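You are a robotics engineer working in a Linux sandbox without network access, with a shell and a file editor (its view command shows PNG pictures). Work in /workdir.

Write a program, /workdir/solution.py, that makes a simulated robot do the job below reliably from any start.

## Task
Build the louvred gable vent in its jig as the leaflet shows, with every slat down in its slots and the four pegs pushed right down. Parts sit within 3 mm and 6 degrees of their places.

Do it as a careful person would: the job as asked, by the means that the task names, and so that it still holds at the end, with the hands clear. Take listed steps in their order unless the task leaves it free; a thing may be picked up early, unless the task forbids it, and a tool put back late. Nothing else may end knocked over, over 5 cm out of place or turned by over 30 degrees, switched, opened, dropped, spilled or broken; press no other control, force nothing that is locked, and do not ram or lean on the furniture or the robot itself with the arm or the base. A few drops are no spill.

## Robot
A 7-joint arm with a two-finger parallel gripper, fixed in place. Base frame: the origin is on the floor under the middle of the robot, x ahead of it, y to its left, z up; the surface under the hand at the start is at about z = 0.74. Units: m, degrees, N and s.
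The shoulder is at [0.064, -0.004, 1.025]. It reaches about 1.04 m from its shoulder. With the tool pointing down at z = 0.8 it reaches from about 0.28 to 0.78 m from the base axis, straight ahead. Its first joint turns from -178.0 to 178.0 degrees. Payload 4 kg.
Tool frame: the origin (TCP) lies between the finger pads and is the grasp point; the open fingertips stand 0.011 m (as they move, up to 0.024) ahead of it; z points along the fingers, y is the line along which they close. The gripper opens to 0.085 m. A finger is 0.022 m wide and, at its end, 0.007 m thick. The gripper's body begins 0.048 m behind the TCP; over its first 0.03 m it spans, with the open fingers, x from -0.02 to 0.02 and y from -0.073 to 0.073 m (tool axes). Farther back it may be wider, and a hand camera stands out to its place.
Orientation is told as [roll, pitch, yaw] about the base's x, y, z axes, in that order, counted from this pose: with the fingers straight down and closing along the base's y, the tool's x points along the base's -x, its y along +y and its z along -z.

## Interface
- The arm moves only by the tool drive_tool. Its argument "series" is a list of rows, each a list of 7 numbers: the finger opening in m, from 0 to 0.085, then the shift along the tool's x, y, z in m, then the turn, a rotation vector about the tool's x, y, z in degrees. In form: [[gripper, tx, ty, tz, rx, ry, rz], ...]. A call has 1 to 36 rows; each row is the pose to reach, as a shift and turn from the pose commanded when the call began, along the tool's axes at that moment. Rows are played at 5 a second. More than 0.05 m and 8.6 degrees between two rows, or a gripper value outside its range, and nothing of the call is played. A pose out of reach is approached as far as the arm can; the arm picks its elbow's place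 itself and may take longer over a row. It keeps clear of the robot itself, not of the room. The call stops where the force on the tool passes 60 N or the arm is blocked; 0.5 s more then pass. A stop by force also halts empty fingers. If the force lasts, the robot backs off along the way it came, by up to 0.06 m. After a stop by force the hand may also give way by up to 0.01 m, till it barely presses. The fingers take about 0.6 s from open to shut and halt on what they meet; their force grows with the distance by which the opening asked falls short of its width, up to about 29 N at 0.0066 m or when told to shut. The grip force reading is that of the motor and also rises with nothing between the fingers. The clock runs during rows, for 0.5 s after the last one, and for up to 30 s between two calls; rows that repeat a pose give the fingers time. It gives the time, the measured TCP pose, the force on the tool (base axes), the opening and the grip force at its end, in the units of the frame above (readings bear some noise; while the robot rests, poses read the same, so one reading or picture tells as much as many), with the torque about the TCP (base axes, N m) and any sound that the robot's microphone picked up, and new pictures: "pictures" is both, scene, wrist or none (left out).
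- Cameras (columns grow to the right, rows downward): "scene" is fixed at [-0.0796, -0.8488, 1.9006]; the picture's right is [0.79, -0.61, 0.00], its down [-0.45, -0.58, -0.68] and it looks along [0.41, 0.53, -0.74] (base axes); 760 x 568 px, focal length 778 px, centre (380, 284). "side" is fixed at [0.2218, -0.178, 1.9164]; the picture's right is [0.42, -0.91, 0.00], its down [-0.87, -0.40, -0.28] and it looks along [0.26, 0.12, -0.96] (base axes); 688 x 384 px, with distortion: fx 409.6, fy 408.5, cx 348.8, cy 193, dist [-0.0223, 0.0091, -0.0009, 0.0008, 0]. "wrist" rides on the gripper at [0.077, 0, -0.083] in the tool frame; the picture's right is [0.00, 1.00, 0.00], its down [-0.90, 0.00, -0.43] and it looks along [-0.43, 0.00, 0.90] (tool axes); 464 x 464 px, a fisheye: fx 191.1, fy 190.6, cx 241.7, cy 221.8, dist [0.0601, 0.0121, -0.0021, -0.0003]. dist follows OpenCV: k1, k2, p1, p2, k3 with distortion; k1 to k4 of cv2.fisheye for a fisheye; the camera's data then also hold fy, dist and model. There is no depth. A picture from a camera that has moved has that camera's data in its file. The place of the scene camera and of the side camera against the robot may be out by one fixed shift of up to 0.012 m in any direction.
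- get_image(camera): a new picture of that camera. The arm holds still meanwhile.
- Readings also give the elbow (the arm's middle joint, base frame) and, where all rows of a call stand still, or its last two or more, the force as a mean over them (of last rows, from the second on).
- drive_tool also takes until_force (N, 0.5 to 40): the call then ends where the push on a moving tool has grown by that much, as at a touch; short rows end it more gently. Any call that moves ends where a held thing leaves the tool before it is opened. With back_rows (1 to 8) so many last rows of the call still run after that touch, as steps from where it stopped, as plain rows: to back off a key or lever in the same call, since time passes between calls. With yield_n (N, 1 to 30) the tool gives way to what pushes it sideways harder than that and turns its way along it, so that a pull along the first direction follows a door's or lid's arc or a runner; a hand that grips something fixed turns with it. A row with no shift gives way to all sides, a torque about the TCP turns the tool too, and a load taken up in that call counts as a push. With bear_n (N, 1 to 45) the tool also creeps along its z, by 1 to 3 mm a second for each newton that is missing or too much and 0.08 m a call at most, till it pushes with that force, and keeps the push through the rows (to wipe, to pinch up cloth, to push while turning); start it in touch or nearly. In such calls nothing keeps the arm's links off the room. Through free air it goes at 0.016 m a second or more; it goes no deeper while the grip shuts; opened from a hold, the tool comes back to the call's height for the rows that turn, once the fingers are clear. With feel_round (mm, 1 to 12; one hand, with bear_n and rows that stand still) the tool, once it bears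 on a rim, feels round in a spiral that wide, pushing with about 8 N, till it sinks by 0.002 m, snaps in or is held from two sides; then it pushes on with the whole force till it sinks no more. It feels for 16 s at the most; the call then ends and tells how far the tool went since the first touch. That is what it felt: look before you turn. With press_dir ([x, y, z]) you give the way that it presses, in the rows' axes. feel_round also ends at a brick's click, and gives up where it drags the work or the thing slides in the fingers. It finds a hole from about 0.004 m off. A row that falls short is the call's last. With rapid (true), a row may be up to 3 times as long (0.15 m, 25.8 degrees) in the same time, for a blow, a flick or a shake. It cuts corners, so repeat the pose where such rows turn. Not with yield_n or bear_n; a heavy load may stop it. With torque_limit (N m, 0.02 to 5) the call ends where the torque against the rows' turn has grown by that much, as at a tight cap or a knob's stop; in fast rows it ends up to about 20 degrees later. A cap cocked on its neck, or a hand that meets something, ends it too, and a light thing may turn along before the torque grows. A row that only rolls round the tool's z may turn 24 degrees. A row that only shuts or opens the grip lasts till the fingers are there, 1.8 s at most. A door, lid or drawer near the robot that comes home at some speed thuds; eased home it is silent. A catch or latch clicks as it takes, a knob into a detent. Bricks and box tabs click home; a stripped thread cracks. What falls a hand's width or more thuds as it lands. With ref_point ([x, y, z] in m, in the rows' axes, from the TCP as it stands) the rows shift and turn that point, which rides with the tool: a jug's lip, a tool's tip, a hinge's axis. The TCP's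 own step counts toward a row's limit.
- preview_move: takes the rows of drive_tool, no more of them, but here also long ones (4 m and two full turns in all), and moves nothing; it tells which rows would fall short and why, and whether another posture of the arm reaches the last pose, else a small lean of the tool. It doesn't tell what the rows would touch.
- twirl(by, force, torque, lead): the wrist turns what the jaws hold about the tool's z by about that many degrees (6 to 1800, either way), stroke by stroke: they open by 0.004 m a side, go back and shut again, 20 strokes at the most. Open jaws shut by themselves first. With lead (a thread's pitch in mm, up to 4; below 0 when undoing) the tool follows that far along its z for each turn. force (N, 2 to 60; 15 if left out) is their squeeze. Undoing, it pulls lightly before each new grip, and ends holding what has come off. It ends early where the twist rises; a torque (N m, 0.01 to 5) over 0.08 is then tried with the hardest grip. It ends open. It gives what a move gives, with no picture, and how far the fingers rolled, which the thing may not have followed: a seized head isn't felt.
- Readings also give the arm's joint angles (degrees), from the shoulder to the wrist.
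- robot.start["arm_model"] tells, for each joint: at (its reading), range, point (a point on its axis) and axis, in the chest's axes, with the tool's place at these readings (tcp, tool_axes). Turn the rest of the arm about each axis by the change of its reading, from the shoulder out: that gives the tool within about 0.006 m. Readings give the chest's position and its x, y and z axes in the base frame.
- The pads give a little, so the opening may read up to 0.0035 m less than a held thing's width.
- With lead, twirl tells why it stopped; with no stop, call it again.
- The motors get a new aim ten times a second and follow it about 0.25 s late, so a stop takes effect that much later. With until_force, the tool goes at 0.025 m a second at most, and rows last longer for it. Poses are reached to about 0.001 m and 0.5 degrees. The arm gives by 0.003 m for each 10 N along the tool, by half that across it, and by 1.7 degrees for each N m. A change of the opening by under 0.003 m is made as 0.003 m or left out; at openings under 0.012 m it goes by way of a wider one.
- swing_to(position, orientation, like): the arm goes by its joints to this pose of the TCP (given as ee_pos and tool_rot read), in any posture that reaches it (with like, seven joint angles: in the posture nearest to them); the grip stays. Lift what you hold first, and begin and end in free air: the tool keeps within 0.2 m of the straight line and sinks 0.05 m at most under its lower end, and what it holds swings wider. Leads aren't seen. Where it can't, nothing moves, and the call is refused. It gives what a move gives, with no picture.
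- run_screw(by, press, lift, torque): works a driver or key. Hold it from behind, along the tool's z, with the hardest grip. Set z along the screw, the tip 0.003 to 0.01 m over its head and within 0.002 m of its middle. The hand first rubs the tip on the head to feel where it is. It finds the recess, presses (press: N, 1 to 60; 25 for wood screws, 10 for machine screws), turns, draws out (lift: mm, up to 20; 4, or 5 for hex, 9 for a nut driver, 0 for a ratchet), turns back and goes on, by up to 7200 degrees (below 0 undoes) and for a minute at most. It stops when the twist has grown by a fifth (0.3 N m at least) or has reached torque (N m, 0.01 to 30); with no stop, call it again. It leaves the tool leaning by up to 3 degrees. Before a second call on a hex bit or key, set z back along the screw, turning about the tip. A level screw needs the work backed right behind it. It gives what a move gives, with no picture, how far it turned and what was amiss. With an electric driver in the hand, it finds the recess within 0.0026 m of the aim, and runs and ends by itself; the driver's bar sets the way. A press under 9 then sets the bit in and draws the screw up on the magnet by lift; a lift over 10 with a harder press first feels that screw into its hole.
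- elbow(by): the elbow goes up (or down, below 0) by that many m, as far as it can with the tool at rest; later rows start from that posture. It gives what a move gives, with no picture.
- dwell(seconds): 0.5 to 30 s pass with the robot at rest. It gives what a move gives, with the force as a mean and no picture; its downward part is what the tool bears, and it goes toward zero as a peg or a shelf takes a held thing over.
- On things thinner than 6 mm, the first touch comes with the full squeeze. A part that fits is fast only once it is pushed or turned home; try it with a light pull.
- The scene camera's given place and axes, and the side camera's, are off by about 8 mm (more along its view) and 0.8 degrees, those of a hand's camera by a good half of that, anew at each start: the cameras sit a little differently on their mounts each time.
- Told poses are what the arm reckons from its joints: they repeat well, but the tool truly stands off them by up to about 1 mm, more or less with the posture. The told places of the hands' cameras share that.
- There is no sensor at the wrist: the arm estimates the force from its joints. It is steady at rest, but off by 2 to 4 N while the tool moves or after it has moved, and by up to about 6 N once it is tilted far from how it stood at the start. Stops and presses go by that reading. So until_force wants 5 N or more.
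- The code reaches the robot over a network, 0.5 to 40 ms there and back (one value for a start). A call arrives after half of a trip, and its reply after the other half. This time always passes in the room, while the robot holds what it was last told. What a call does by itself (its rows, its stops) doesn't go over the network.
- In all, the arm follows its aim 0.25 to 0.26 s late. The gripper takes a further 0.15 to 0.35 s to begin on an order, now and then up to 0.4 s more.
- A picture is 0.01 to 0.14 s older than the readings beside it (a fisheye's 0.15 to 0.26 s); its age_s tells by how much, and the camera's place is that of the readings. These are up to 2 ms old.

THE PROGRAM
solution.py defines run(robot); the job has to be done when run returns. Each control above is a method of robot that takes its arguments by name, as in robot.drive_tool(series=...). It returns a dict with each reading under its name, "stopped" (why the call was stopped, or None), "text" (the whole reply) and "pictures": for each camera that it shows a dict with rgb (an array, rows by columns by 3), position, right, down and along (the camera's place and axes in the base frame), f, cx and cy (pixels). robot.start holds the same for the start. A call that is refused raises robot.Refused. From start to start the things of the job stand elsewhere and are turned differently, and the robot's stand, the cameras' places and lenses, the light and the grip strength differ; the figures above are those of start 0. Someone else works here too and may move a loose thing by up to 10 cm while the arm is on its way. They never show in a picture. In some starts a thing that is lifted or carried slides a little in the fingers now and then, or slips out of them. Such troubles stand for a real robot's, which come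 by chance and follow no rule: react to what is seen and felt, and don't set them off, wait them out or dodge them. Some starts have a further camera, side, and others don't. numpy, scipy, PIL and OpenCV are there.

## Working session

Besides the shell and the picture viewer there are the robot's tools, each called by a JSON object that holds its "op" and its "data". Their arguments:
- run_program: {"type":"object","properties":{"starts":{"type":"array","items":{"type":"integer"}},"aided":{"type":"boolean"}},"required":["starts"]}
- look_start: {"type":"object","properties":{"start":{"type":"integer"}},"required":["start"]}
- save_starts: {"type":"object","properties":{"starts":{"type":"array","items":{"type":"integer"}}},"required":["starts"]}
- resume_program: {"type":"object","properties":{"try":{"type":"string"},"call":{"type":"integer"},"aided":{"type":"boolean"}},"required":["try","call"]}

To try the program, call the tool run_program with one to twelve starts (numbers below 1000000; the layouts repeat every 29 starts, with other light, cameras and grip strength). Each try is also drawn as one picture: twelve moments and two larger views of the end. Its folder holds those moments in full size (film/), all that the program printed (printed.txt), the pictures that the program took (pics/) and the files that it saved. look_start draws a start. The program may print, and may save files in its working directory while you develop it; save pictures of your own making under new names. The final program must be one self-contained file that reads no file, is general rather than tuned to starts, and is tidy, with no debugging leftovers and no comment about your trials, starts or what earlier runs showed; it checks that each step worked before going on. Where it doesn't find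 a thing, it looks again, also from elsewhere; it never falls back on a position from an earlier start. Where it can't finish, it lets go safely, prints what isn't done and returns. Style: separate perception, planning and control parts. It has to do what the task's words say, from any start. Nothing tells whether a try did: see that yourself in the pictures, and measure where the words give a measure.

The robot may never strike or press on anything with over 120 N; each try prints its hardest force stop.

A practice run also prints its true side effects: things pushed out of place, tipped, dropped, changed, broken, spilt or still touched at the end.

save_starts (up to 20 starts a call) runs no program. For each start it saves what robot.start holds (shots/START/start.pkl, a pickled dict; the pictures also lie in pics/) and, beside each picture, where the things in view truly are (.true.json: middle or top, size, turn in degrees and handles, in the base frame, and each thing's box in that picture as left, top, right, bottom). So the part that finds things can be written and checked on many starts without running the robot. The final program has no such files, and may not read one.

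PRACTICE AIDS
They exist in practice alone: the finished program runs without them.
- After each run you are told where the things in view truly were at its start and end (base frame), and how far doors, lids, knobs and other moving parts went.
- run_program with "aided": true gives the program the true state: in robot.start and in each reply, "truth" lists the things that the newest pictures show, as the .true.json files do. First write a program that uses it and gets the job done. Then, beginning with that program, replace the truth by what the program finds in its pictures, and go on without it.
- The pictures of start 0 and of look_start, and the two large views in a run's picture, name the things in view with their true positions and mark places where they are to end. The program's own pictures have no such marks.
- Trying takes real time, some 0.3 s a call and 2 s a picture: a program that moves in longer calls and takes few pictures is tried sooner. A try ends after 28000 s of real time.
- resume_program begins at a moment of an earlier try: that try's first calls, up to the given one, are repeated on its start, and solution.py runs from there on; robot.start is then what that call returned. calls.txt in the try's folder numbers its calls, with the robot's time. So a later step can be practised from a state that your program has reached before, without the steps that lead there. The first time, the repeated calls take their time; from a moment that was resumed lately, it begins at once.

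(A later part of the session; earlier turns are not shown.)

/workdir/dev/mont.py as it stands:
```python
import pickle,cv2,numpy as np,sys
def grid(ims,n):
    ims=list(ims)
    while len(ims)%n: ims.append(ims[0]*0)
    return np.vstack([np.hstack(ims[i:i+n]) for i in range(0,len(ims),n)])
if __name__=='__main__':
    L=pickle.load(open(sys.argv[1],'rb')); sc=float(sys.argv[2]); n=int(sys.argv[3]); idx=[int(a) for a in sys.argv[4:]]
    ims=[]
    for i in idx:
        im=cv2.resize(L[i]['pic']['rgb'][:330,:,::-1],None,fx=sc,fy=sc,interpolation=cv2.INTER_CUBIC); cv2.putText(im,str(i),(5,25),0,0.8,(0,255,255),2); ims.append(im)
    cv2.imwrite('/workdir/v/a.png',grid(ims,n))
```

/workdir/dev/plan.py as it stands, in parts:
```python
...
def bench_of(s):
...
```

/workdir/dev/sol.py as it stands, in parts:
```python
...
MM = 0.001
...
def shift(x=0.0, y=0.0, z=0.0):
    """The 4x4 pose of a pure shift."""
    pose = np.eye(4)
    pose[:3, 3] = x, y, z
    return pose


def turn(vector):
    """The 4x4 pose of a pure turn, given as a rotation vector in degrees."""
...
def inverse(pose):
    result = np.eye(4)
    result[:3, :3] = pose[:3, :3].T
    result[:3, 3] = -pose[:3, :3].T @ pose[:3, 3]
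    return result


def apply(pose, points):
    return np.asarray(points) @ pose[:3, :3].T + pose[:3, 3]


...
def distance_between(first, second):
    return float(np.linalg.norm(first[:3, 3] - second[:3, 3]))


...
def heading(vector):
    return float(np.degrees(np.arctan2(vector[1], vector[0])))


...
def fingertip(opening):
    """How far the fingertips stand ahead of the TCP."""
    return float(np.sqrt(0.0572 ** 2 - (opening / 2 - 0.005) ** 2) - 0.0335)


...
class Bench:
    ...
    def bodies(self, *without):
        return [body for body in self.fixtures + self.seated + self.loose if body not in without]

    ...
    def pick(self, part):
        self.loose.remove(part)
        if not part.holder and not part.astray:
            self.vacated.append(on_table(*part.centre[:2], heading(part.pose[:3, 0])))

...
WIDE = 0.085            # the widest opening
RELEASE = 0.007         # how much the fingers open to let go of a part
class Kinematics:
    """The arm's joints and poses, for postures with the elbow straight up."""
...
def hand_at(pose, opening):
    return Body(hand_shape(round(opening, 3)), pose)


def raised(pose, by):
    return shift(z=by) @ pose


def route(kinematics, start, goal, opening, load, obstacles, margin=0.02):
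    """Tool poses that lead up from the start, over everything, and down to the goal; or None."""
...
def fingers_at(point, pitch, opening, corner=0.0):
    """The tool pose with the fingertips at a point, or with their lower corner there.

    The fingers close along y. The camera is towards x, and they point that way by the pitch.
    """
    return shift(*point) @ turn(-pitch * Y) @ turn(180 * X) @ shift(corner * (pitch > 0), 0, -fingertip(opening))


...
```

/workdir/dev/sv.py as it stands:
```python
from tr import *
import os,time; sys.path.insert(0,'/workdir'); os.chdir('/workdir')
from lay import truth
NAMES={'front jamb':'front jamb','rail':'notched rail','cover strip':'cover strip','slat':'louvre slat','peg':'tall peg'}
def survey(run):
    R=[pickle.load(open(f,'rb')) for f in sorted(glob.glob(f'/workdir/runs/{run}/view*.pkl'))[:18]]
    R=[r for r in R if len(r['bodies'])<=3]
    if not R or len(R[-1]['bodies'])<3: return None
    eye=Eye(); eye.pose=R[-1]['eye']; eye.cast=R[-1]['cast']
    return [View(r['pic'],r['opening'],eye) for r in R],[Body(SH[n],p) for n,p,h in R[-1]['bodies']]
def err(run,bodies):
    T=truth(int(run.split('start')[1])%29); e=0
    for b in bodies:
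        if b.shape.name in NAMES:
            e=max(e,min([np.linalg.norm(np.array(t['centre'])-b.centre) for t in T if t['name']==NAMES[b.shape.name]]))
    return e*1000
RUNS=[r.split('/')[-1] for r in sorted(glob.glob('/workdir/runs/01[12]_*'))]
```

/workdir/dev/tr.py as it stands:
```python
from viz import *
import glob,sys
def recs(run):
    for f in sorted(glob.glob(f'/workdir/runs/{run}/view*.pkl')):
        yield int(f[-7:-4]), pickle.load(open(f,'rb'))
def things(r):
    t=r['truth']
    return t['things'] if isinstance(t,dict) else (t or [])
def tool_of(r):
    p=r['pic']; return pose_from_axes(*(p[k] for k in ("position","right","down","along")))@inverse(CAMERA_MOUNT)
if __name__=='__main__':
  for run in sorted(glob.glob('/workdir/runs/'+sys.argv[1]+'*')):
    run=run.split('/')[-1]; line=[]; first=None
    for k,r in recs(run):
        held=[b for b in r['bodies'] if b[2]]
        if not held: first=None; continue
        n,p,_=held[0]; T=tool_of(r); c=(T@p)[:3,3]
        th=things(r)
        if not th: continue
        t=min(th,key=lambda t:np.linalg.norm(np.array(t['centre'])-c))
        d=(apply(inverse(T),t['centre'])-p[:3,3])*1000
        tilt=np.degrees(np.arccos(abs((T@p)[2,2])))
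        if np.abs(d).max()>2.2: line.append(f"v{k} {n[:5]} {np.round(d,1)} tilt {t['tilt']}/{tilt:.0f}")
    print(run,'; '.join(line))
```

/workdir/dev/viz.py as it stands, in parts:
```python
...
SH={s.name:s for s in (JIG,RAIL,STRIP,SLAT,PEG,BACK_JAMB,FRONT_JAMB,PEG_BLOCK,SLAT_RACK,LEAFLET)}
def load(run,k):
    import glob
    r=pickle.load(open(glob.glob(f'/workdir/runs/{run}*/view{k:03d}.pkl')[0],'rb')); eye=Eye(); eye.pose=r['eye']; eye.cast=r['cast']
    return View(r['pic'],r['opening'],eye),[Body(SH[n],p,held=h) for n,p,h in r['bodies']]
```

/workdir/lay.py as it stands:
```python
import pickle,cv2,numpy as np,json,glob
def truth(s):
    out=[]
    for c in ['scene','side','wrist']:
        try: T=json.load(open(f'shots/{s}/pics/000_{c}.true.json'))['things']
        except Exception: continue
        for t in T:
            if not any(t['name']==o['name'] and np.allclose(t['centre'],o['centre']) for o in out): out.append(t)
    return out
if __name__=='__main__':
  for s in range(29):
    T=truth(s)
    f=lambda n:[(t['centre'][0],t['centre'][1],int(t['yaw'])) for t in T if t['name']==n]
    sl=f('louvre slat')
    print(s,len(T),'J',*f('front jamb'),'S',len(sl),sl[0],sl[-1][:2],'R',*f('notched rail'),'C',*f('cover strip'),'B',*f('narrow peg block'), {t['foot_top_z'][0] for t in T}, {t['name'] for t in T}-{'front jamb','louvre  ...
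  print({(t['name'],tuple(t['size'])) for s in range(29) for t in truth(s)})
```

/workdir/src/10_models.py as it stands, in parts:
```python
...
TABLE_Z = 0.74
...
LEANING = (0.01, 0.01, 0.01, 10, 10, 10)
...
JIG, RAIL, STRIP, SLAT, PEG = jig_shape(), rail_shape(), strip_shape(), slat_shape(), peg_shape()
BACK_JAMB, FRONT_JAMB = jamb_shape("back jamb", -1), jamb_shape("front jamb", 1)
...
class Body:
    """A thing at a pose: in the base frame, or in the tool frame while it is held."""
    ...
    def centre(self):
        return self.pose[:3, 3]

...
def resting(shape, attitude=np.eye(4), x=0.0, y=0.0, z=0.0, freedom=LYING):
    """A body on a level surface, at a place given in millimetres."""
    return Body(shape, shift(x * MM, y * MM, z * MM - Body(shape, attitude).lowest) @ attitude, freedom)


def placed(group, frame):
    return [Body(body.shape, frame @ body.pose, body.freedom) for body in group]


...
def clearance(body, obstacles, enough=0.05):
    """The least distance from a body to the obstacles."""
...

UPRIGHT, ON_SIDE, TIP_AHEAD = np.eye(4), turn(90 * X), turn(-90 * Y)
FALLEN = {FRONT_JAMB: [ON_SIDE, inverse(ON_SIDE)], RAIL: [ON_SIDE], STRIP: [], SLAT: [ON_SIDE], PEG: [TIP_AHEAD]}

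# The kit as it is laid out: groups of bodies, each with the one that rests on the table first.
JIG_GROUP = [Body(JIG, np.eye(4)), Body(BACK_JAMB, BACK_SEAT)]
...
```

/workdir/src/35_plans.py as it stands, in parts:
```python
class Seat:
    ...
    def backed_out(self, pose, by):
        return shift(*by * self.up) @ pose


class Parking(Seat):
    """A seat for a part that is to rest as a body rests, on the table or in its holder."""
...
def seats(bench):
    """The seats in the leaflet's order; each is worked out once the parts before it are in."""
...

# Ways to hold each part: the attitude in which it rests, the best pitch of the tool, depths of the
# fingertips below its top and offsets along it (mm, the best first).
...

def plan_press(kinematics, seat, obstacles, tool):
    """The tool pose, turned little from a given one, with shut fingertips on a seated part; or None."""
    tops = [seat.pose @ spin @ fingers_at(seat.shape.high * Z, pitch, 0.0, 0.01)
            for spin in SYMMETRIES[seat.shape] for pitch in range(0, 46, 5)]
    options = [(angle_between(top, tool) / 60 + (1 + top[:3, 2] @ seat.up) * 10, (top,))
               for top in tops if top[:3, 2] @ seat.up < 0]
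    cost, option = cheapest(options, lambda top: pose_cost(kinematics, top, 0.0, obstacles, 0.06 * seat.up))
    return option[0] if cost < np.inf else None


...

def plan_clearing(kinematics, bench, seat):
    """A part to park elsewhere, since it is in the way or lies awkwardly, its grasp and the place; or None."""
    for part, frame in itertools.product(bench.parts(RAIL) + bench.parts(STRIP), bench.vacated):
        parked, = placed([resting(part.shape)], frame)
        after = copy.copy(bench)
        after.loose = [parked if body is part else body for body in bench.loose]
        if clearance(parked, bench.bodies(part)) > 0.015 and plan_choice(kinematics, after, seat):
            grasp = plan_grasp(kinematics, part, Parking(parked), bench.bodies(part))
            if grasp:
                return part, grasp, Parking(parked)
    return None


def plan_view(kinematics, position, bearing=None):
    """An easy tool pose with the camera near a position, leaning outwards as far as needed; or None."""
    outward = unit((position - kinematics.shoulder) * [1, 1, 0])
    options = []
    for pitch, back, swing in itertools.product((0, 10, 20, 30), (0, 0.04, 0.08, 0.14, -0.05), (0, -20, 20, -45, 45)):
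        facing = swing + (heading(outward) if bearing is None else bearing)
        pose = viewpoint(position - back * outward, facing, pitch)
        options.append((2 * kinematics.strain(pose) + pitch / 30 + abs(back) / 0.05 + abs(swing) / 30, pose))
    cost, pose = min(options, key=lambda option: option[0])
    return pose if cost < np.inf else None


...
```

```bash
cd /workdir/dev; cp -r ../src src_v2; cat viz.py plan.py; ls found | wc -l; python3 - <<'E'
import pickle
s=pickle.load(open('/workdir/shots/0/start.pkl','rb')) if __import__('os').path.exists('/workdir/shots/0/start.pkl') else None
print(s['arm_model']['range'])
E
ls ../shots | tr '\n' ' '
```

```text
from sol import *
import pickle
from mont import grid
np.set_printoptions(suppress=True,precision=2,linewidth=170)
def draw(view,bodies,sc=2,crop=340,others=()):
    im=cv2.resize(view.rgb[:crop,:,::-1],None,fx=sc,fy=sc,interpolation=cv2.INTER_CUBIC); area=view.area
    cs,_=cv2.findContours(area,cv2.RETR_LIST,cv2.CHAIN_APPROX_NONE); cv2.drawContours(im,[(c*sc).astype(np.int32) for c in cs],-1,(255,120,0),1)
    for b in bodies:
        s=Sighting(view,b,list(bodies)+list(others),2); r,w=s.match(view,1)
        for u,a,c in zip(s.pixels,r,w): cv2.circle(im,tuple((((u+0.5)*sc-0.5)*8).astype(int)),7,(0,255,0) if c>0.2 and abs(a)<1 else (0,0,255),-1,cv2.LINE_AA,3)
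    return im
def pp(T): return f'[{T[0,3]*1000:.1f} {T[1,3]*1000:.1f} {T[2,3]*1000:.1f} h{heading(T[:3,0]):.2f} t{np.degrees(np.arccos(np.clip(T[2,2],-1,1))):.2f}]'
def save(ims,n=2): cv2.imwrite('/workdir/v/a.png',grid(ims,n))
SH={s.name:s for s in (JIG,RAIL,STRIP,SLAT,PEG,BACK_JAMB,FRONT_JAMB,PEG_BLOCK,SLAT_RACK,LEAFLET)}
def load(run,k):
    import glob
    r=pickle.load(open(glob.glob(f'/workdir/runs/{run}*/view{k:03d}.pkl')[0],'rb')); eye=Eye(); eye.pose=r['eye']; eye.cast=r['cast']
    return View(r['pic'],r['opening'],eye),[Body(SH[n],p,held=h) for n,p,h in r['bodies']]
# offline plan check on all layouts
from sv import *
from multiprocessing import Pool
KNOWN={}
for d in sorted(glob.glob('/workdir/runs/0[01]*')):
    fs=sorted(glob.glob(d+'/view*.pkl'))
    if len(fs)>14:
        r=pickle.load(open(fs[14],'rb'))
        b={n:p for n,p,h in r['bodies']}
        if 'leaflet' in b: KNOWN[int(d.split('start')[1])%29]=(b['jig'],b['leaflet'])
def bench_of(s):
    T=truth(s); get=lambda n:[t for t in T if t['name']==n]; b=Bench(); b.missing=[]
    if s in KNOWN: jig,leaf=KNOWN[s]
    else:
        j0,l0=KNOWN[13]; P=pickle.load(open(f'/workdir/shots/{s}/start.pkl','rb'))['pictures']['scene']
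        def red(j):
            q=apply(j@BACK_SEAT,BACK_JAMB.shell)-P['position']; z=q@P['along']; u=(P['cx']+P['f']*(q@P['right'])/z).astype(int).clip(0,759); v=(P['cy']+P['f']*(q@P['down'])/z).astype(int).clip(0,P['rgb'].shape[0]-1)
            c=np.log(P['rgb'][v,u]+10.); return np.clip(c[:,0]-c[:,1],0,0.5).mean()
        jig=max([j for j,_ in KNOWN.values()],key=red)
        if get('back jamb'):
            t=get('back jamb')[0]; a=t['yaw']; a=a if np.cos(np.radians(a+90)-np.arctan2(t['centre'][1],t['centre'][0]))>0 else a+180
            jig=on_table(*t['centre'][:2],a)@shift(y=-0.077)
        leaf=jig@inverse(j0)@l0
    b.jig,jamb=placed(JIG_GROUP,jig); b.seated=[jamb]; b.fixtures=[b.jig,Body(LEAFLET,leaf)]
    for n,sh in (('front jamb',FRONT_JAMB),('notched rail',RAIL),('cover strip',STRIP)):
        for t in get(n):
            a=t['yaw']
            b.loose+=placed([resting(sh)],on_table(*t['centre'][:2],a))
    for n,g,off in (('louvre slat',KIT[1],90),('tall peg',KIT[2],0)):
        P=np.array([t['centre'][:2] for t in get(n)]); d=np.linalg.svd(P-P.mean(0))[2][0]
        bs=placed(g,on_table(*P.mean(0),heading(d)+off)); b.loose+=bs
        for x in bs[1:]: x.holder=bs[0]
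    return b
def one(s):
    K=Kinematics(pickle.load(open(f'/workdir/shots/{s}/start.pkl','rb'))); b=bench_of(s); out=[]; t0=time.process_time()
    for seat in seats(b):
        for _ in range(3):
            c=plan_choice(K,b,seat)
            if c: break
            for part in b.parts(seat.shape):
                r=plan_rake(K,part,seat,b.bodies(part))
                if r: d=(r[1]-r[0])[:3,3]; part.pose=shift(*d*(1-0.02/np.linalg.norm(d)))@part.pose; out.append(f'RAKE{np.linalg.norm(d)*1000:.0f}'); break
            else:
                cl=plan_clearing(K,b,seat)
                if not cl: return f'{s} '+' '.join(out)+' FAIL '+seat.label
                b.pick(cl[0]); b.loose.append(cl[2].body); out.append('CLEAR')
        part,g=c; b.pick(part); held=Body(part.shape,inverse(g.hold.pose),held=True); p=part.pose@g.taken@g.hold.pose; goal=seat.pose@g.seated@g.hold.pose; f=''
        v=plan_view(K,np.array([*part.centre[:2],part.highest+0.17]),heading(p[:3,0]))
        if v is None or clearance(hand_at(v,WIDE),b.bodies())<0.02: f+='V'
        elif route(K,v,shift(*0.04*way_out(p,Z))@p,g.opening,None,b.bodies()) is None: f+='A'
        if route(K,raised(p,0.03),seat.backed_out(goal,seat.travel+0.025),g.hold.width,held,b.bodies()) is None: f+='R'
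        if seat.shape in SMALL:
            top=plan_press(K,seat,b.bodies(),goal)
            if top is None: f+='P'
            elif route(K,shift(*0.04*way_out(goal,seat.up))@goal,seat.backed_out(top,0.05),0.0,None,b.bodies()) is None: f+='Q'
            elif angle_between(top,goal)>12: f+='t'
        out.append(f'{g.cost:.1f}{f}'+('s' if g.short else '')); b.seated.append(Body(seat.shape,seat.pose))
    return f'{s} '+' '.join(out)+f' {time.process_time()-t0:.0f}s'
if __name__=='__main__':
  cv2.setNumThreads(1)
  with Pool(2) as p:
    for l in p.imap(one,[int(a) for a in sys.argv[1:]] or range(29)): print(l,flush=True)
68
[[-175.0, 175.0], [-126.0, 126.0], [-175.0, 175.0], [2.0, 145.0], [-175.0, 175.0], [-117.0, 117.0], [-175.0, 175.0]]
0 1 10 11 12 13 14 15 16 17 18 19 2 20 21 22 23 24 25 26 27 28 3 4 5 6 7 8 9 
```

```bash
cd /workdir/dev; python3 - <<'E'
import re
p='/workdir/src/35_plans.py'; s=open(p).read()
a=s.index('# Ways to hold each part'); b=s.index('def plan_press')
new='''# Ways to hold each part: what they cost, the attitudes in which it rests, the best pitch of the tool,
# depths of the fingertips below its top and offsets along it (mm, the best first).
SIDES, OFFSETS = [ON_SIDE, inverse(ON_SIDE)], (0, -20, 20, -40, 40, -70, 70)
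GRIPS = {FRONT_JAMB: [(0, [UPRIGHT, ABOUT], 20, (30, 22), OFFSETS),
                      (2, SIDES + [ABOUT @ side for side in SIDES], 35, (20, 14), OFFSETS),
                      (2, HALF_TURNS[2:], 35, (30, 22), OFFSETS)],
         RAIL: [(0, [UPRIGHT], 10, (28, 20, 16), OFFSETS[:5]),
                (2, SIDES, 35, (20, 14), OFFSETS[:5]),
                (2, HALF_TURNS[2:3], 35, (28, 20), OFFSETS[:5])],
         STRIP: [(0, [UPRIGHT], 5, (13.5,), (0, 30, -30, -60, 60)),
                 (2, [ON_SIDE], 35, (24, 16), OFFSETS)],
         SLAT: [(0, [UPRIGHT], 0, (20, 16), OFFSETS[:5]),
                (2, [ON_SIDE], 0, (7,), OFFSETS[:5])],
         PEG: [(0, [UPRIGHT], 0, (17.5,), (0,)),
               (2, [ON_END], 50, (11,), (-25, -15)),
               (4, [ON_END, inverse(ON_END)], 20, (11,), (0, -20, 20))]}
SYMMETRIES = {FRONT_JAMB: HALF_TURNS[:1], RAIL: HALF_TURNS[:2], STRIP: HALF_TURNS, SLAT: HALF_TURNS,
              PEG: [turn(angle * Z) for angle in range(0, 360, 15)]}

Hold = collections.namedtuple("Hold", "cost pose width out")
Grasp = collections.namedtuple("Grasp", "cost hold taken opening seated short")
Move = collections.namedtuple("Move", "part grasp seat")


@functools.lru_cache(maxsize=None)
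def holds(shape):
    """Tool poses in a part's frame by which it can be held, each with the shift that takes the fingers off it."""
    found = []
    for extra, attitudes, best_pitch, depths, offsets in GRIPS[shape]:
        for attitude, pitch, depth, along in itertools.product(attitudes, range(0, 61, 5), depths, offsets):
            _, width, height = np.ptp(apply(attitude, shape.corners), axis=0)
            tips = (along * MM, 0, height / 2 - depth * MM + 0.0115 * np.sin(np.radians(pitch)))
            tool = fingers_at(tips, pitch, width)
            cost = extra + abs(pitch - best_pitch) / 25 + abs(along - offsets[0]) / 40 + (depths[0] - depth) / 8
            if abs(pitch - best_pitch) <= 45 and clearance(hand_at(tool, width + 0.01), [Body(shape, attitude)]) > 0.004:
                found.append(Hold(cost, inverse(attitude) @ tool, width, max(40, depth + 18) * MM * tool[2, :3]))
    return sorted(found, key=lambda hold: hold.cost)


def pose_cost(kinematics, pose, opening, obstacles, *ways):
    """How awkward and how tight it is for the hand to be at a pose, and to go some ways from it."""
    if pose[2, 2] > -0.4 or hand_at(pose, opening).lowest < TABLE_Z + 0.0005:
        return np.inf
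    poses = [pose] + [shift(*share * way) @ pose for way in ways for share in (1, 0.3)]
    strain, room = max(kinematics.strain(pose) for pose in poses), 0.006
    for pose in poses if strain < np.inf else ():
        room = clearance(hand_at(pose, opening), obstacles, room)
        if room < 0.001:
            return np.inf
    return strain + (0.006 - room) / 0.003


def cheapest(options, cost):
    """The cheapest of (extra cost, option) pairs, as (whole cost, option)."""
    best = np.inf, None
    for extra, option in sorted(options, key=lambda pair: pair[0]):
        if extra < best[0]:
            best = min(best, (extra + cost(*option), option), key=lambda pair: pair[0])
    return best


def plan_taking(kinematics, part, hold, obstacles):
    """How best to take a part by a hold, as (cost, (spin of the part, opening))."""
    def cost(spin, opening):
        pose = part.pose @ spin @ hold.pose
        return pose_cost(kinematics, pose, opening, obstacles, pose[:3, :3] @ hold.out * 1.25)

    return cheapest([((0.01 - slack) * 100, (spin, hold.width + 2 * slack))
                     for spin in SYMMETRIES[part.shape] for slack in (0.01, 0.007, 0.004)], cost)


def plan_seating(kinematics, seat, hold, obstacles):
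    """How best to seat a part by a hold, as (cost, (spin of the part, how far short it is let go))."""
    def cost(spin, short):
        pose = seat.backed_out(goal @ spin @ hold.pose, short)
        return pose_cost(kinematics, pose, hold.width + RELEASE, obstacles,
                         (seat.travel + 0.025 - short) * seat.up, pose[:3, :3] @ hold.out)

    goal, shorts = seat.pose, (0, 0.01, 0.02, 0.03, 0.042) if seat.secure > 0.042 else (0,)
    return cheapest([(short * 50, (spin, short)) for spin in SYMMETRIES[seat.shape] for short in shorts], cost)


def plan_grasp(kinematics, part, seat, obstacles, choices=None, limit=np.inf):
    """The best grasp that serves both to take a part and to seat it; or None."""
    best = None
    for hold in holds(part.shape) if choices is None else choices:
        if hold.cost >= limit:
            break
        take, taken = plan_taking(kinematics, part, hold, obstacles)
        if hold.cost + take < limit:
            put, seated = plan_seating(kinematics, seat, hold, obstacles)
            if hold.cost + take + put < limit:
                best = Grasp(hold.cost + take + put, hold, *taken, *seated)
                limit = best.cost
    return best


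def plan_direct(kinematics, bench, parts, seat):
    """The best move that brings one of some parts into a seat; or None."""
    moves = [Move(part, plan_grasp(kinematics, part, seat, bench.bodies(part)), seat) for part in parts]
    return min((move for move in moves if move.grasp), key=lambda move: move.grasp.cost, default=None)


def parking_places(bench, part):
    """Bodies that rest as a part might be parked, on spots that other parts have left."""
    attitudes = [ON_END] if part.shape is PEG else [ON_END, inverse(ON_END)]
    spots = [(resting(part.shape), frame) for frame in bench.vacated if part.shape is not PEG]
    spots += [(resting(part.shape, turn(bearing * Z) @ attitude, x=along), frame)
              for frame in bench.vacated[:3] for along in (0, -80, 80)
              for bearing in range(0, 360, 45) for attitude in attitudes]
    places = [placed([body], frame)[0] for body, frame in spots]
    return [place for place in places if clearance(place, bench.bodies(part)) > 0.015]


def plan_parking(kinematics, bench, part, wanted, seat):
    """A move that parks a part, so that then the wanted one, which may be the same, can go to a seat; or None."""
    rest, best, limit = bench.bodies(part, wanted), None, np.inf
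    for_taking = [hold for hold in holds(part.shape) if plan_taking(kinematics, part, hold, bench.bodies(part))[1]]
    for_seating = [hold for hold in holds(seat.shape) if for_taking and plan_seating(kinematics, seat, hold, rest)[1]]
    for place in parking_places(bench, part):
        first = plan_grasp(kinematics, part, Parking(place), bench.bodies(part), for_taking, limit)
        after = (place, seat, rest) if part is wanted else (wanted, seat, rest + [place])
        second = first and plan_grasp(kinematics, *after, for_seating, limit - first.cost)
        if second:
            best, limit = Move(part, first, Parking(place)), first.cost + second.cost - 0.5
    return best


def plan_move(kinematics, bench, seat):
    """The next move for a seat; or None. A part that has gone astray comes first."""
    for parts in [part for part in bench.parts(seat.shape) if part.astray], bench.parts(seat.shape):
        move = plan_direct(kinematics, bench, parts, seat)
        for part in parts:
            move = move or plan_parking(kinematics, bench, part, part, seat)
        if move:
            return move
    for wanted, part in itertools.product(bench.parts(seat.shape), bench.parts(RAIL) + bench.parts(STRIP)):
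        if part is not wanted and clearance(part, [wanted], 0.1) < 0.1:
            move = move or plan_parking(kinematics, bench, part, wanted, seat)
    return move


'''
s=s[:a]+new+s[b:]
a=s.index('def plan_clearing'); b=s.index('def plan_view')
s=s[:a]+s[b:]
open(p,'w').write(s)
p='/workdir/src/10_models.py'; s=open(p).read()
a=s.index('UPRIGHT, ON_SIDE, TIP_AHEAD'); b=s.index('# The kit as it is laid out')
s=s[:a]+'''UPRIGHT, ABOUT, ON_SIDE, ON_END = np.eye(4), turn(180 * Z), turn(90 * X), turn(-90 * Y)
HALF_TURNS = [UPRIGHT, ABOUT, turn(180 * X), turn(180 * Y)]

'''+s[b:]
open(p,'w').write(s)
E
python3 build.py
cat > t33.py <<'E'
# plans for the recorded falls
from plan import *
from viz import SH, pp
LAB={'front jamb':'front jamb','slat':'slat 6','rail':'rail 2','cover strip':'cover strip 2','peg':'peg 4'}
def one(f):
    r=pickle.load(open(f,'rb'))
    if r['found'] is None: return None
    s=int(r['id'][:3])%29; K=Kinematics(pickle.load(open(f'/workdir/shots/{s}/start.pkl','rb'))); b=bench_of(s); t0=time.process_time()
    shape=SH[r['shape']]; part=Body(shape,r['found'],LEANING); part.astray=True
    mine=min(b.parts(shape),key=lambda p:distance_between(p.pose,r['origin']))
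    for seat in seats(b):
        if seat.shape is shape: break
        b.pick(b.parts(seat.shape)[0]); b.seated.append(Body(seat.shape,seat.pose))
    b.pick(mine); b.loose.append(part); out=[]
    for _ in range(3):
        m=plan_direct(K,b,[part],seat) or plan_parking(K,b,part,part,seat)
        if not m: out.append('NONE take=%d'%sum(bool(plan_taking(K,part,h,b.bodies(part))[1]) for h in holds(shape))); break
        g=m.grasp; p=part.pose@g.taken@g.hold.pose; goal=m.seat.pose@g.seated@g.hold.pose; held=Body(shape,inverse(g.hold.pose),held=True); f=''
        v=plan_view(K,np.array([*part.centre[:2],part.highest+0.17]),heading(p[:3,0]))
        if v is None or clearance(hand_at(v,WIDE),b.bodies())<0.02: f+='V'
        elif route(K,v,shift(*p[:3,:3]@g.hold.out)@p,g.opening,None,b.bodies()) is None: f+='A'
        b.pick(part)
        if route(K,raised(p,0.03),m.seat.backed_out(goal,m.seat.travel+0.025),g.hold.width,held,b.bodies()) is None: f+='R'
        out.append(f"{'seat' if m.seat is seat else 'park'} c{g.cost:.1f} w{g.hold.width*1000:.0f} lean{np.degrees(np.arccos(-p[2,2])):.0f}/{np.degrees(np.arccos(-goal[2,2])):.0f} s{g.short*1000:.0f} {f}")
        if m.seat is seat: break
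        part=m.seat.body; b.loose.append(part)
    P=r['found']; return f"{r['id']} {r['shape'][:5]:5s} z{(P[2,3]-TABLE_Z)*1000:3.0f} up{np.round(P[2,:3],2)} "+' | '.join(out)+f' {time.process_time()-t0:.0f}s'
if __name__=='__main__':
  cv2.setNumThreads(1)
  print({s.name:len(holds(s)) for s in GRIPS})
  with Pool(2) as p:
    for l in p.imap(one,sorted(f for f in glob.glob('found/*.pkl') if not sys.argv[1:] or any(a in f for a in sys.argv[1:]))):
        if l: print(l,flush=True)
E
OMP_NUM_THREADS=1 timeout 570 python3 t33.py
```

```text
{'front jamb': 1064, 'rail': 447, 'cover strip': 195, 'slat': 150, 'peg': 112}
```

```bash
cd /workdir/dev; ls found | head -12; cat > t34.py <<'E'
import t33,cProfile,pstats,sys,signal,glob
def h(*a): raise KeyboardInterrupt
signal.signal(signal.SIGALRM,h); signal.alarm(60)
p=cProfile.Profile(); p.enable()
try: print(t33.one(sorted(glob.glob('found/*'+sys.argv[1]+'*'))[0]))
except KeyboardInterrupt: pass
p.disable(); pstats.Stats(p).sort_stats('cumtime').print_stats(22)
E
OMP_NUM_THREADS=1 python3 t34.py 100_ | cut -c1-150
```

```text
100_018.pkl
100_027.pkl
100_034.pkl
100_041.pkl
100_048.pkl
100_055.pkl
101_018.pkl
101_025.pkl
101_032.pkl
101_039.pkl
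101_046.pkl
101_055.pklTraceback (most recent call last):
  File "/workdir/dev/t34.py", line 5, in <module>
    try: print(t33.one(sorted(glob.glob('found/*'+sys.argv[1]+'*'))[0]))
                       ~~~~~~~~~~~~~~~~~~~~~~~~~~~~~~~~~~~~~~~~~~~~^^^
IndexError: list index out of range
```

```bash
cd /workdir/dev; sed -i "s#glob.glob('found/\*'#glob.glob('found/*'#" t34.py; pwd; ls; python3 -c "
import os,sv; print(os.getcwd())"; cat sv.py | head -20
```

```text
/workdir/dev
__pycache__
build.py
cal19.pkl
cal3.pkl
cal7.pkl
cam0.py
falls.py
found
geo.py
kin.py
mont.py
plan.py
show.py
sol.py
src_v1
src_v2
sv.py
t1.py
t10.py
t11.py
t12.py
t13.py
t14.py
t15.py
t16.py
t17.py
t2.py
t20.py
t21.py
t22.py
t23.py
t24.py
t25.py
t26.py
t27.py
t28.py
t29.py
t3.py
t30.py
t31.py
t32.py
t33.py
t34.py
t4.py
t5.py
t6.py
t7.py
t8.py
t9.py
tr.py
viz.py
x_base.py
x_dev.py
x_fall.py
x_falls.py
x_land.py
x_look.py
x_peg.py
x_survey.py
/workdir
from tr import *
import os,time; sys.path.insert(0,'/workdir'); os.chdir('/workdir')
from lay import truth
NAMES={'front jamb':'front jamb','rail':'notched rail','cover strip':'cover strip','slat':'louvre slat','peg':'tall peg'}
def survey(run):
    R=[pickle.load(open(f,'rb')) for f in sorted(glob.glob(f'/workdir/runs/{run}/view*.pkl'))[:18]]
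    R=[r for r in R if len(r['bodies'])<=3]
    if not R or len(R[-1]['bodies'])<3: return None
    eye=Eye(); eye.pose=R[-1]['eye']; eye.cast=R[-1]['cast']
    return [View(r['pic'],r['opening'],eye) for r in R],[Body(SH[n],p) for n,p,h in R[-1]['bodies']]
def err(run,bodies):
    T=truth(int(run.split('start')[1])%29); e=0
    for b in bodies:
        if b.shape.name in NAMES:
            e=max(e,min([np.linalg.norm(np.array(t['centre'])-b.centre) for t in T if t['name']==NAMES[b.shape.name]]))
    return e*1000
RUNS=[r.split('/')[-1] for r in sorted(glob.glob('/workdir/runs/01[12]_*'))]
```

```bash
cd /workdir/dev; sed -i "s#glob.glob('found/#glob.glob('/workdir/dev/found/#" t33.py t34.py; time OMP_NUM_THREADS=1 timeout 570 python3 t33.py
```

```text
{'front jamb': 1064, 'rail': 447, 'cover strip': 195, 'slat': 150, 'peg': 112}
100/018 front z 12 up[0. 1. 0.] park c3.3 w50 lean30/60 s0  | seat c1.0 w24 lean60/30 s0 A 7s
100/027 rail  z 25 up[0.   0.01 1.  ] seat c2.9 w24 lean10/10 s0  1s
100/034 rail  z 25 up[-0.  0.  1.] seat c2.9 w24 lean10/10 s0  0s
100/041 cover z 16 up[ 0.   -1.   -0.01] park c2.7 w15 lean35/55 s0 R | seat c1.0 w32 lean60/30 s0 AR 8s
100/048 peg   z  5 up[-0.98  0.2  -0.05] NONE take=0 0s
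101/018 front z 12 up[-0.    1.    0.01] park c2.7 w50 lean40/50 s0  | seat c0.2 w24 lean65/25 s0 A 7s
101/025 slat  z 36 up[0.01 0.02 1.  ] seat c0.3 w8 lean1/45 s0  0s
101/032 slat  z 54 up[0.   0.01 1.  ] seat c1.6 w8 lean1/45 s0  0s
101/039 rail  z 25 up[-0. -0.  1.] seat c2.9 w24 lean10/10 s0  0s
101/046 rail  z 25 up[-0.12  0.99  0.03] NONE take=61 7s
101/055 peg   z 42 up[-0.01 -0.    1.  ] seat c0.5 w12 lean1/0 s10  0s
102/018 front z 12 up[-0.  1. -0.] park c4.9 w50 lean30/60 s0  | seat c0.4 w24 lean60/30 s0 A 20s
102/025 slat  z 36 up[0. 0. 1.] seat c0.3 w8 lean0/45 s0  0s
102/039 rail  z 12 up[ 0.    1.   -0.02] NONE take=45 6s
102/046 rail  z 87 up[-0.    0.01  1.  ] seat c2.9 w24 lean10/10 s0  0s
102/053 cover z  7 up[-0.   -0.01  1.  ] seat c0.2 w32 lean10/10 s0  0s
102/060 peg   z 18 up[-0.94  0.34 -0.  ] NONE take=0 7s
102/067 peg   z 43 up[0. 0. 1.] seat c0.5 w12 lean0/0 s10  0s
103/018 front z 25 up[0.   0.01 1.  ] seat c0.5 w24 lean15/15 s0  0s
103/027 rail  z 38 up[0.   1.   0.01] NONE take=32 12s
103/034 rail  z 24 up[-0.   -0.82  0.57] NONE take=0 3s
103/041 cover z  8 up[ 0.   -0.01  1.  ] seat c0.2 w32 lean10/10 s0  0s
103/055 peg   z 75 up[-0.01 -0.    1.  ] seat c0.5 w12 lean0/0 s10  0s
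104/018 front z 18 up[-0.   -0.97  0.26] park c3.4 w50 lean29/65 s0  | seat c0.2 w24 lean65/25 s0 A 6s
104/025 slat  z 28 up[0.   0.01 1.  ] seat c0.0 w8 lean1/45 s0  0s
104/032 slat  z 54 up[ 0.26 -0.52 -0.82] seat c0.0 w8 lean35/45 s0  0s
104/046 rail  z 25 up[-0.  0.  1.] seat c5.4 w24 lean10/10 s0  1s
104/053 cover z  8 up[0.   0.01 1.  ] seat c0.2 w32 lean10/10 s0  0s
104/060 peg   z 11 up[-0.98  0.18  0.12] seat c7.6 w12 lean26/65 s42  2s
104/067 peg   z 43 up[ 0.01 -0.02  1.  ] seat c0.7 w12 lean4/5 s10  0s
105/018 front z 12 up[-0.  1.  0.] park c3.1 w50 lean40/50 s0  | seat c0.2 w24 lean65/25 s0 A 7s
105/025 slat  z 28 up[0.   0.02 1.  ] seat c0.0 w8 lean1/45 s0  0s
107/018 front z 12 up[ 0. -1.  0.] park c3.5 w50 lean45/45 s0  | seat c0.2 w24 lean65/25 s0 A 9s
107/025 slat  z 36 up[0.   0.01 1.  ] seat c0.3 w8 lean0/45 s0  0s
107/032 slat  z 10 up[-0.02  0.98  0.18] park c5.9 w56 lean35/55 s0 R | seat c1.7 w8 lean65/50 s10  5s
107/039 rail  z 25 up[-0. -0.  1.] seat c2.9 w24 lean10/10 s0  1s
107/046 rail  z 12 up[ 0.   -1.   -0.03] NONE take=32 12s
107/053 cover z  7 up[ 0.   -0.01 -1.  ] seat c0.2 w32 lean10/10 s0  0s
107/060 peg   z 43 up[-0.01  0.    1.  ] seat c0.5 w12 lean1/0 s10  0s
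107/067 peg   z 43 up[-0.  0.  1.] seat c0.5 w12 lean0/0 s10  0s
108/018 front z 25 up[-0.  0.  1.] seat c0.0 w24 lean20/20 s0  0s
108/025 slat  z  3 up[-0.    1.    0.01] NONE take=0 1s
108/032 slat  z 36 up[0.01 0.01 1.  ] seat c0.4 w8 lean1/45 s0  0s
108/039 rail  z 53 up[ 0.29 -0.96  0.02] NONE take=10 6s
108/046 rail  z 25 up[-0. -0.  1.] NONE take=0 2s
108/053 cover z  7 up[0.   0.01 1.  ] seat c0.2 w32 lean10/10 s0  0s
109/018 front z 12 up[ 0. -1. -0.] park c4.0 w50 lean25/65 s0  | seat c1.9 w24 lean55/35 s0 A 8s
109/025 slat  z 36 up[0.   0.02 1.  ] seat c0.2 w8 lean1/45 s0  0s
109/032 slat  z  3 up[-0.    1.   -0.01] NONE take=0 1s
109/039 rail  z 12 up[-0.  1. -0.] NONE take=21 5s
109/047 cover z  7 up[-0.    0.01  1.  ] seat c0.2 w32 lean10/10 s0  0s
109/054 peg   z  7 up[-0.94  0.33  0.06] seat c4.9 w12 lean24/65 s20  1s
109/061 peg   z 50 up[0.02 0.   1.  ] seat c0.5 w12 lean1/0 s10  0s
110/018 front z 12 up[ 0. -1. -0.] park c3.1 w50 lean35/55 s0  | seat c0.2 w24 lean65/25 s0 A 8s
110/025 slat  z 36 up[-0.    0.01 -1.  ] seat c0.3 w8 lean1/45 s0  0s
110/032 slat  z 36 up[-0.   -0.02  1.  ] seat c0.3 w8 lean1/45 s0  0s
110/039 rail  z 55 up[ 0.24 -0.93  0.3 ] NONE take=66 24s
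110/046 rail  z 12 up[-0.   -1.   -0.01] NONE take=0 3s
110/053 cover z 16 up[ 0. -1.  0.] park c2.2 w15 lean40/50 s0  | seat c1.1 w32 lean65/25 s0 A 5s
110/060 peg   z 18 up[-0.95  0.3   0.01] NONE take=0 8s
real	1m38.789s
user	3m14.103s
sys	0m0.116s
```

```bash
cd /workdir/dev; cat > t35.py <<'E'
from plan import *
s=int(sys.argv[1]); K=Kinematics(pickle.load(open(f'/workdir/shots/{s}/start.pkl','rb'))); b=bench_of(s)
for seat in seats(b):
    if seat.shape is RAIL:
        print(seat.label, seat.pose[:3,3])
        for h in holds(RAIL):
            if abs(h.width-0.024)<0.001 and h.pose[2,2]<0:
                c,o=plan_seating(K,seat,h,b.bodies()); tip=apply(h.pose,(0,0,fingertip(0.024)))
                if abs(tip[0])<0.001:
                    P=[seat.pose@sp@h.pose for sp in SYMMETRIES[RAIL]]
                    print(f'{h.cost:.1f} pitch {np.degrees(np.arccos(-h.pose[2,2])):.0f} tip {tip*1000} c {c:.1f}', [(round(K.strain(p),1),round(clearance(hand_at(p,0.031),b.bodies())*1000,1)) for p in P])
        break
    b.pick(b.parts(seat.shape)[0]); b.seated.append(Body(seat.shape,seat.pose))
E
python3 t35.py 14
```

```text
rail 1 [0.53 0.36 0.78]
0.0 pitch 10 tip [ 0.  0. -1.] c inf [(0.0, -2.9), (inf, -2.9)]
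0.2 pitch 5 tip [ 0.  0. -2.] c inf [(0.0, -2.9), (inf, -2.9)]
0.2 pitch 15 tip [ 0.    0.   -0.02] c inf [(0.0, -2.9), (inf, -2.9)]
0.4 pitch 0 tip [ 0.  0. -3.] c inf [(0.0, -2.9), (inf, -2.9)]
0.4 pitch 20 tip [0.   0.   0.93] c inf [(np.float64(0.3), -2.9), (inf, -2.9)]
0.6 pitch 25 tip [0.   0.   1.86] c inf [(np.float64(0.9), -2.9), (inf, -2.9)]
0.8 pitch 30 tip [0.   0.   2.75] c inf [(inf, -2.9), (inf, -2.9)]
1.0 pitch 10 tip [0. 0. 7.] c inf [(0.0, -1.2), (inf, -1.2)]
1.2 pitch 5 tip [0. 0. 6.] c inf [(0.0, -1.1), (inf, -1.1)]
1.2 pitch 15 tip [0.   0.   7.98] c inf [(0.0, -1.4), (inf, -1.4)]
1.4 pitch 0 tip [0. 0. 5.] c inf [(0.0, -1.0), (inf, -1.0)]
1.4 pitch 20 tip [0.   0.   8.93] c inf [(np.float64(0.3), -1.6), (inf, -1.6)]
1.5 pitch 10 tip [ 0.  0. 11.] c 1.4 [(0.0, 1.7), (inf, 1.7)]
1.6 pitch 25 tip [0.   0.   9.86] c inf [(np.float64(0.9), -2.0), (inf, -2.0)]
1.7 pitch 5 tip [ 0.  0. 10.] c 1.4 [(0.0, 1.8), (inf, 1.8)]
1.7 pitch 15 tip [ 0.    0.   11.98] c 1.5 [(0.0, 1.5), (inf, 1.5)]
1.8 pitch 30 tip [ 0.    0.   10.75] c inf [(inf, -1.8), (inf, -1.8)]
1.9 pitch 0 tip [0. 0. 9.] c 1.4 [(0.0, 1.8), (inf, 1.8)]
1.9 pitch 20 tip [ 0.    0.   12.93] c 1.8 [(np.float64(0.2), 1.2), (inf, 1.2)]
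2.0 pitch 35 tip [ 0.   0.  11.6] c inf [(inf, -1.3), (inf, -1.3)]
2.1 pitch 25 tip [ 0.    0.   13.86] c inf [(np.float64(0.8), 0.9), (inf, 0.9)]
2.2 pitch 40 tip [ 0.    0.   12.39] c inf [(inf, -0.7), (inf, -0.7)]
2.3 pitch 30 tip [ 0.    0.   14.75] c inf [(inf, 0.4), (inf, 0.4)]
2.4 pitch 45 tip [ 0.    0.   13.13] c inf [(inf, -0.1), (inf, -0.1)]
2.5 pitch 35 tip [ 0.   0.  15.6] c inf [(inf, -0.0), (inf, -0.0)]
2.7 pitch 40 tip [ 0.    0.   16.39] c inf [(inf, -0.6), (inf, -0.6)]
2.9 pitch 45 tip [ 0.    0.   17.13] c inf [(inf, -1.2), (inf, -1.2)]
3.1 pitch 50 tip [ 0.    0.   17.81] c inf [(inf, -1.9), (inf, -1.9)]
```

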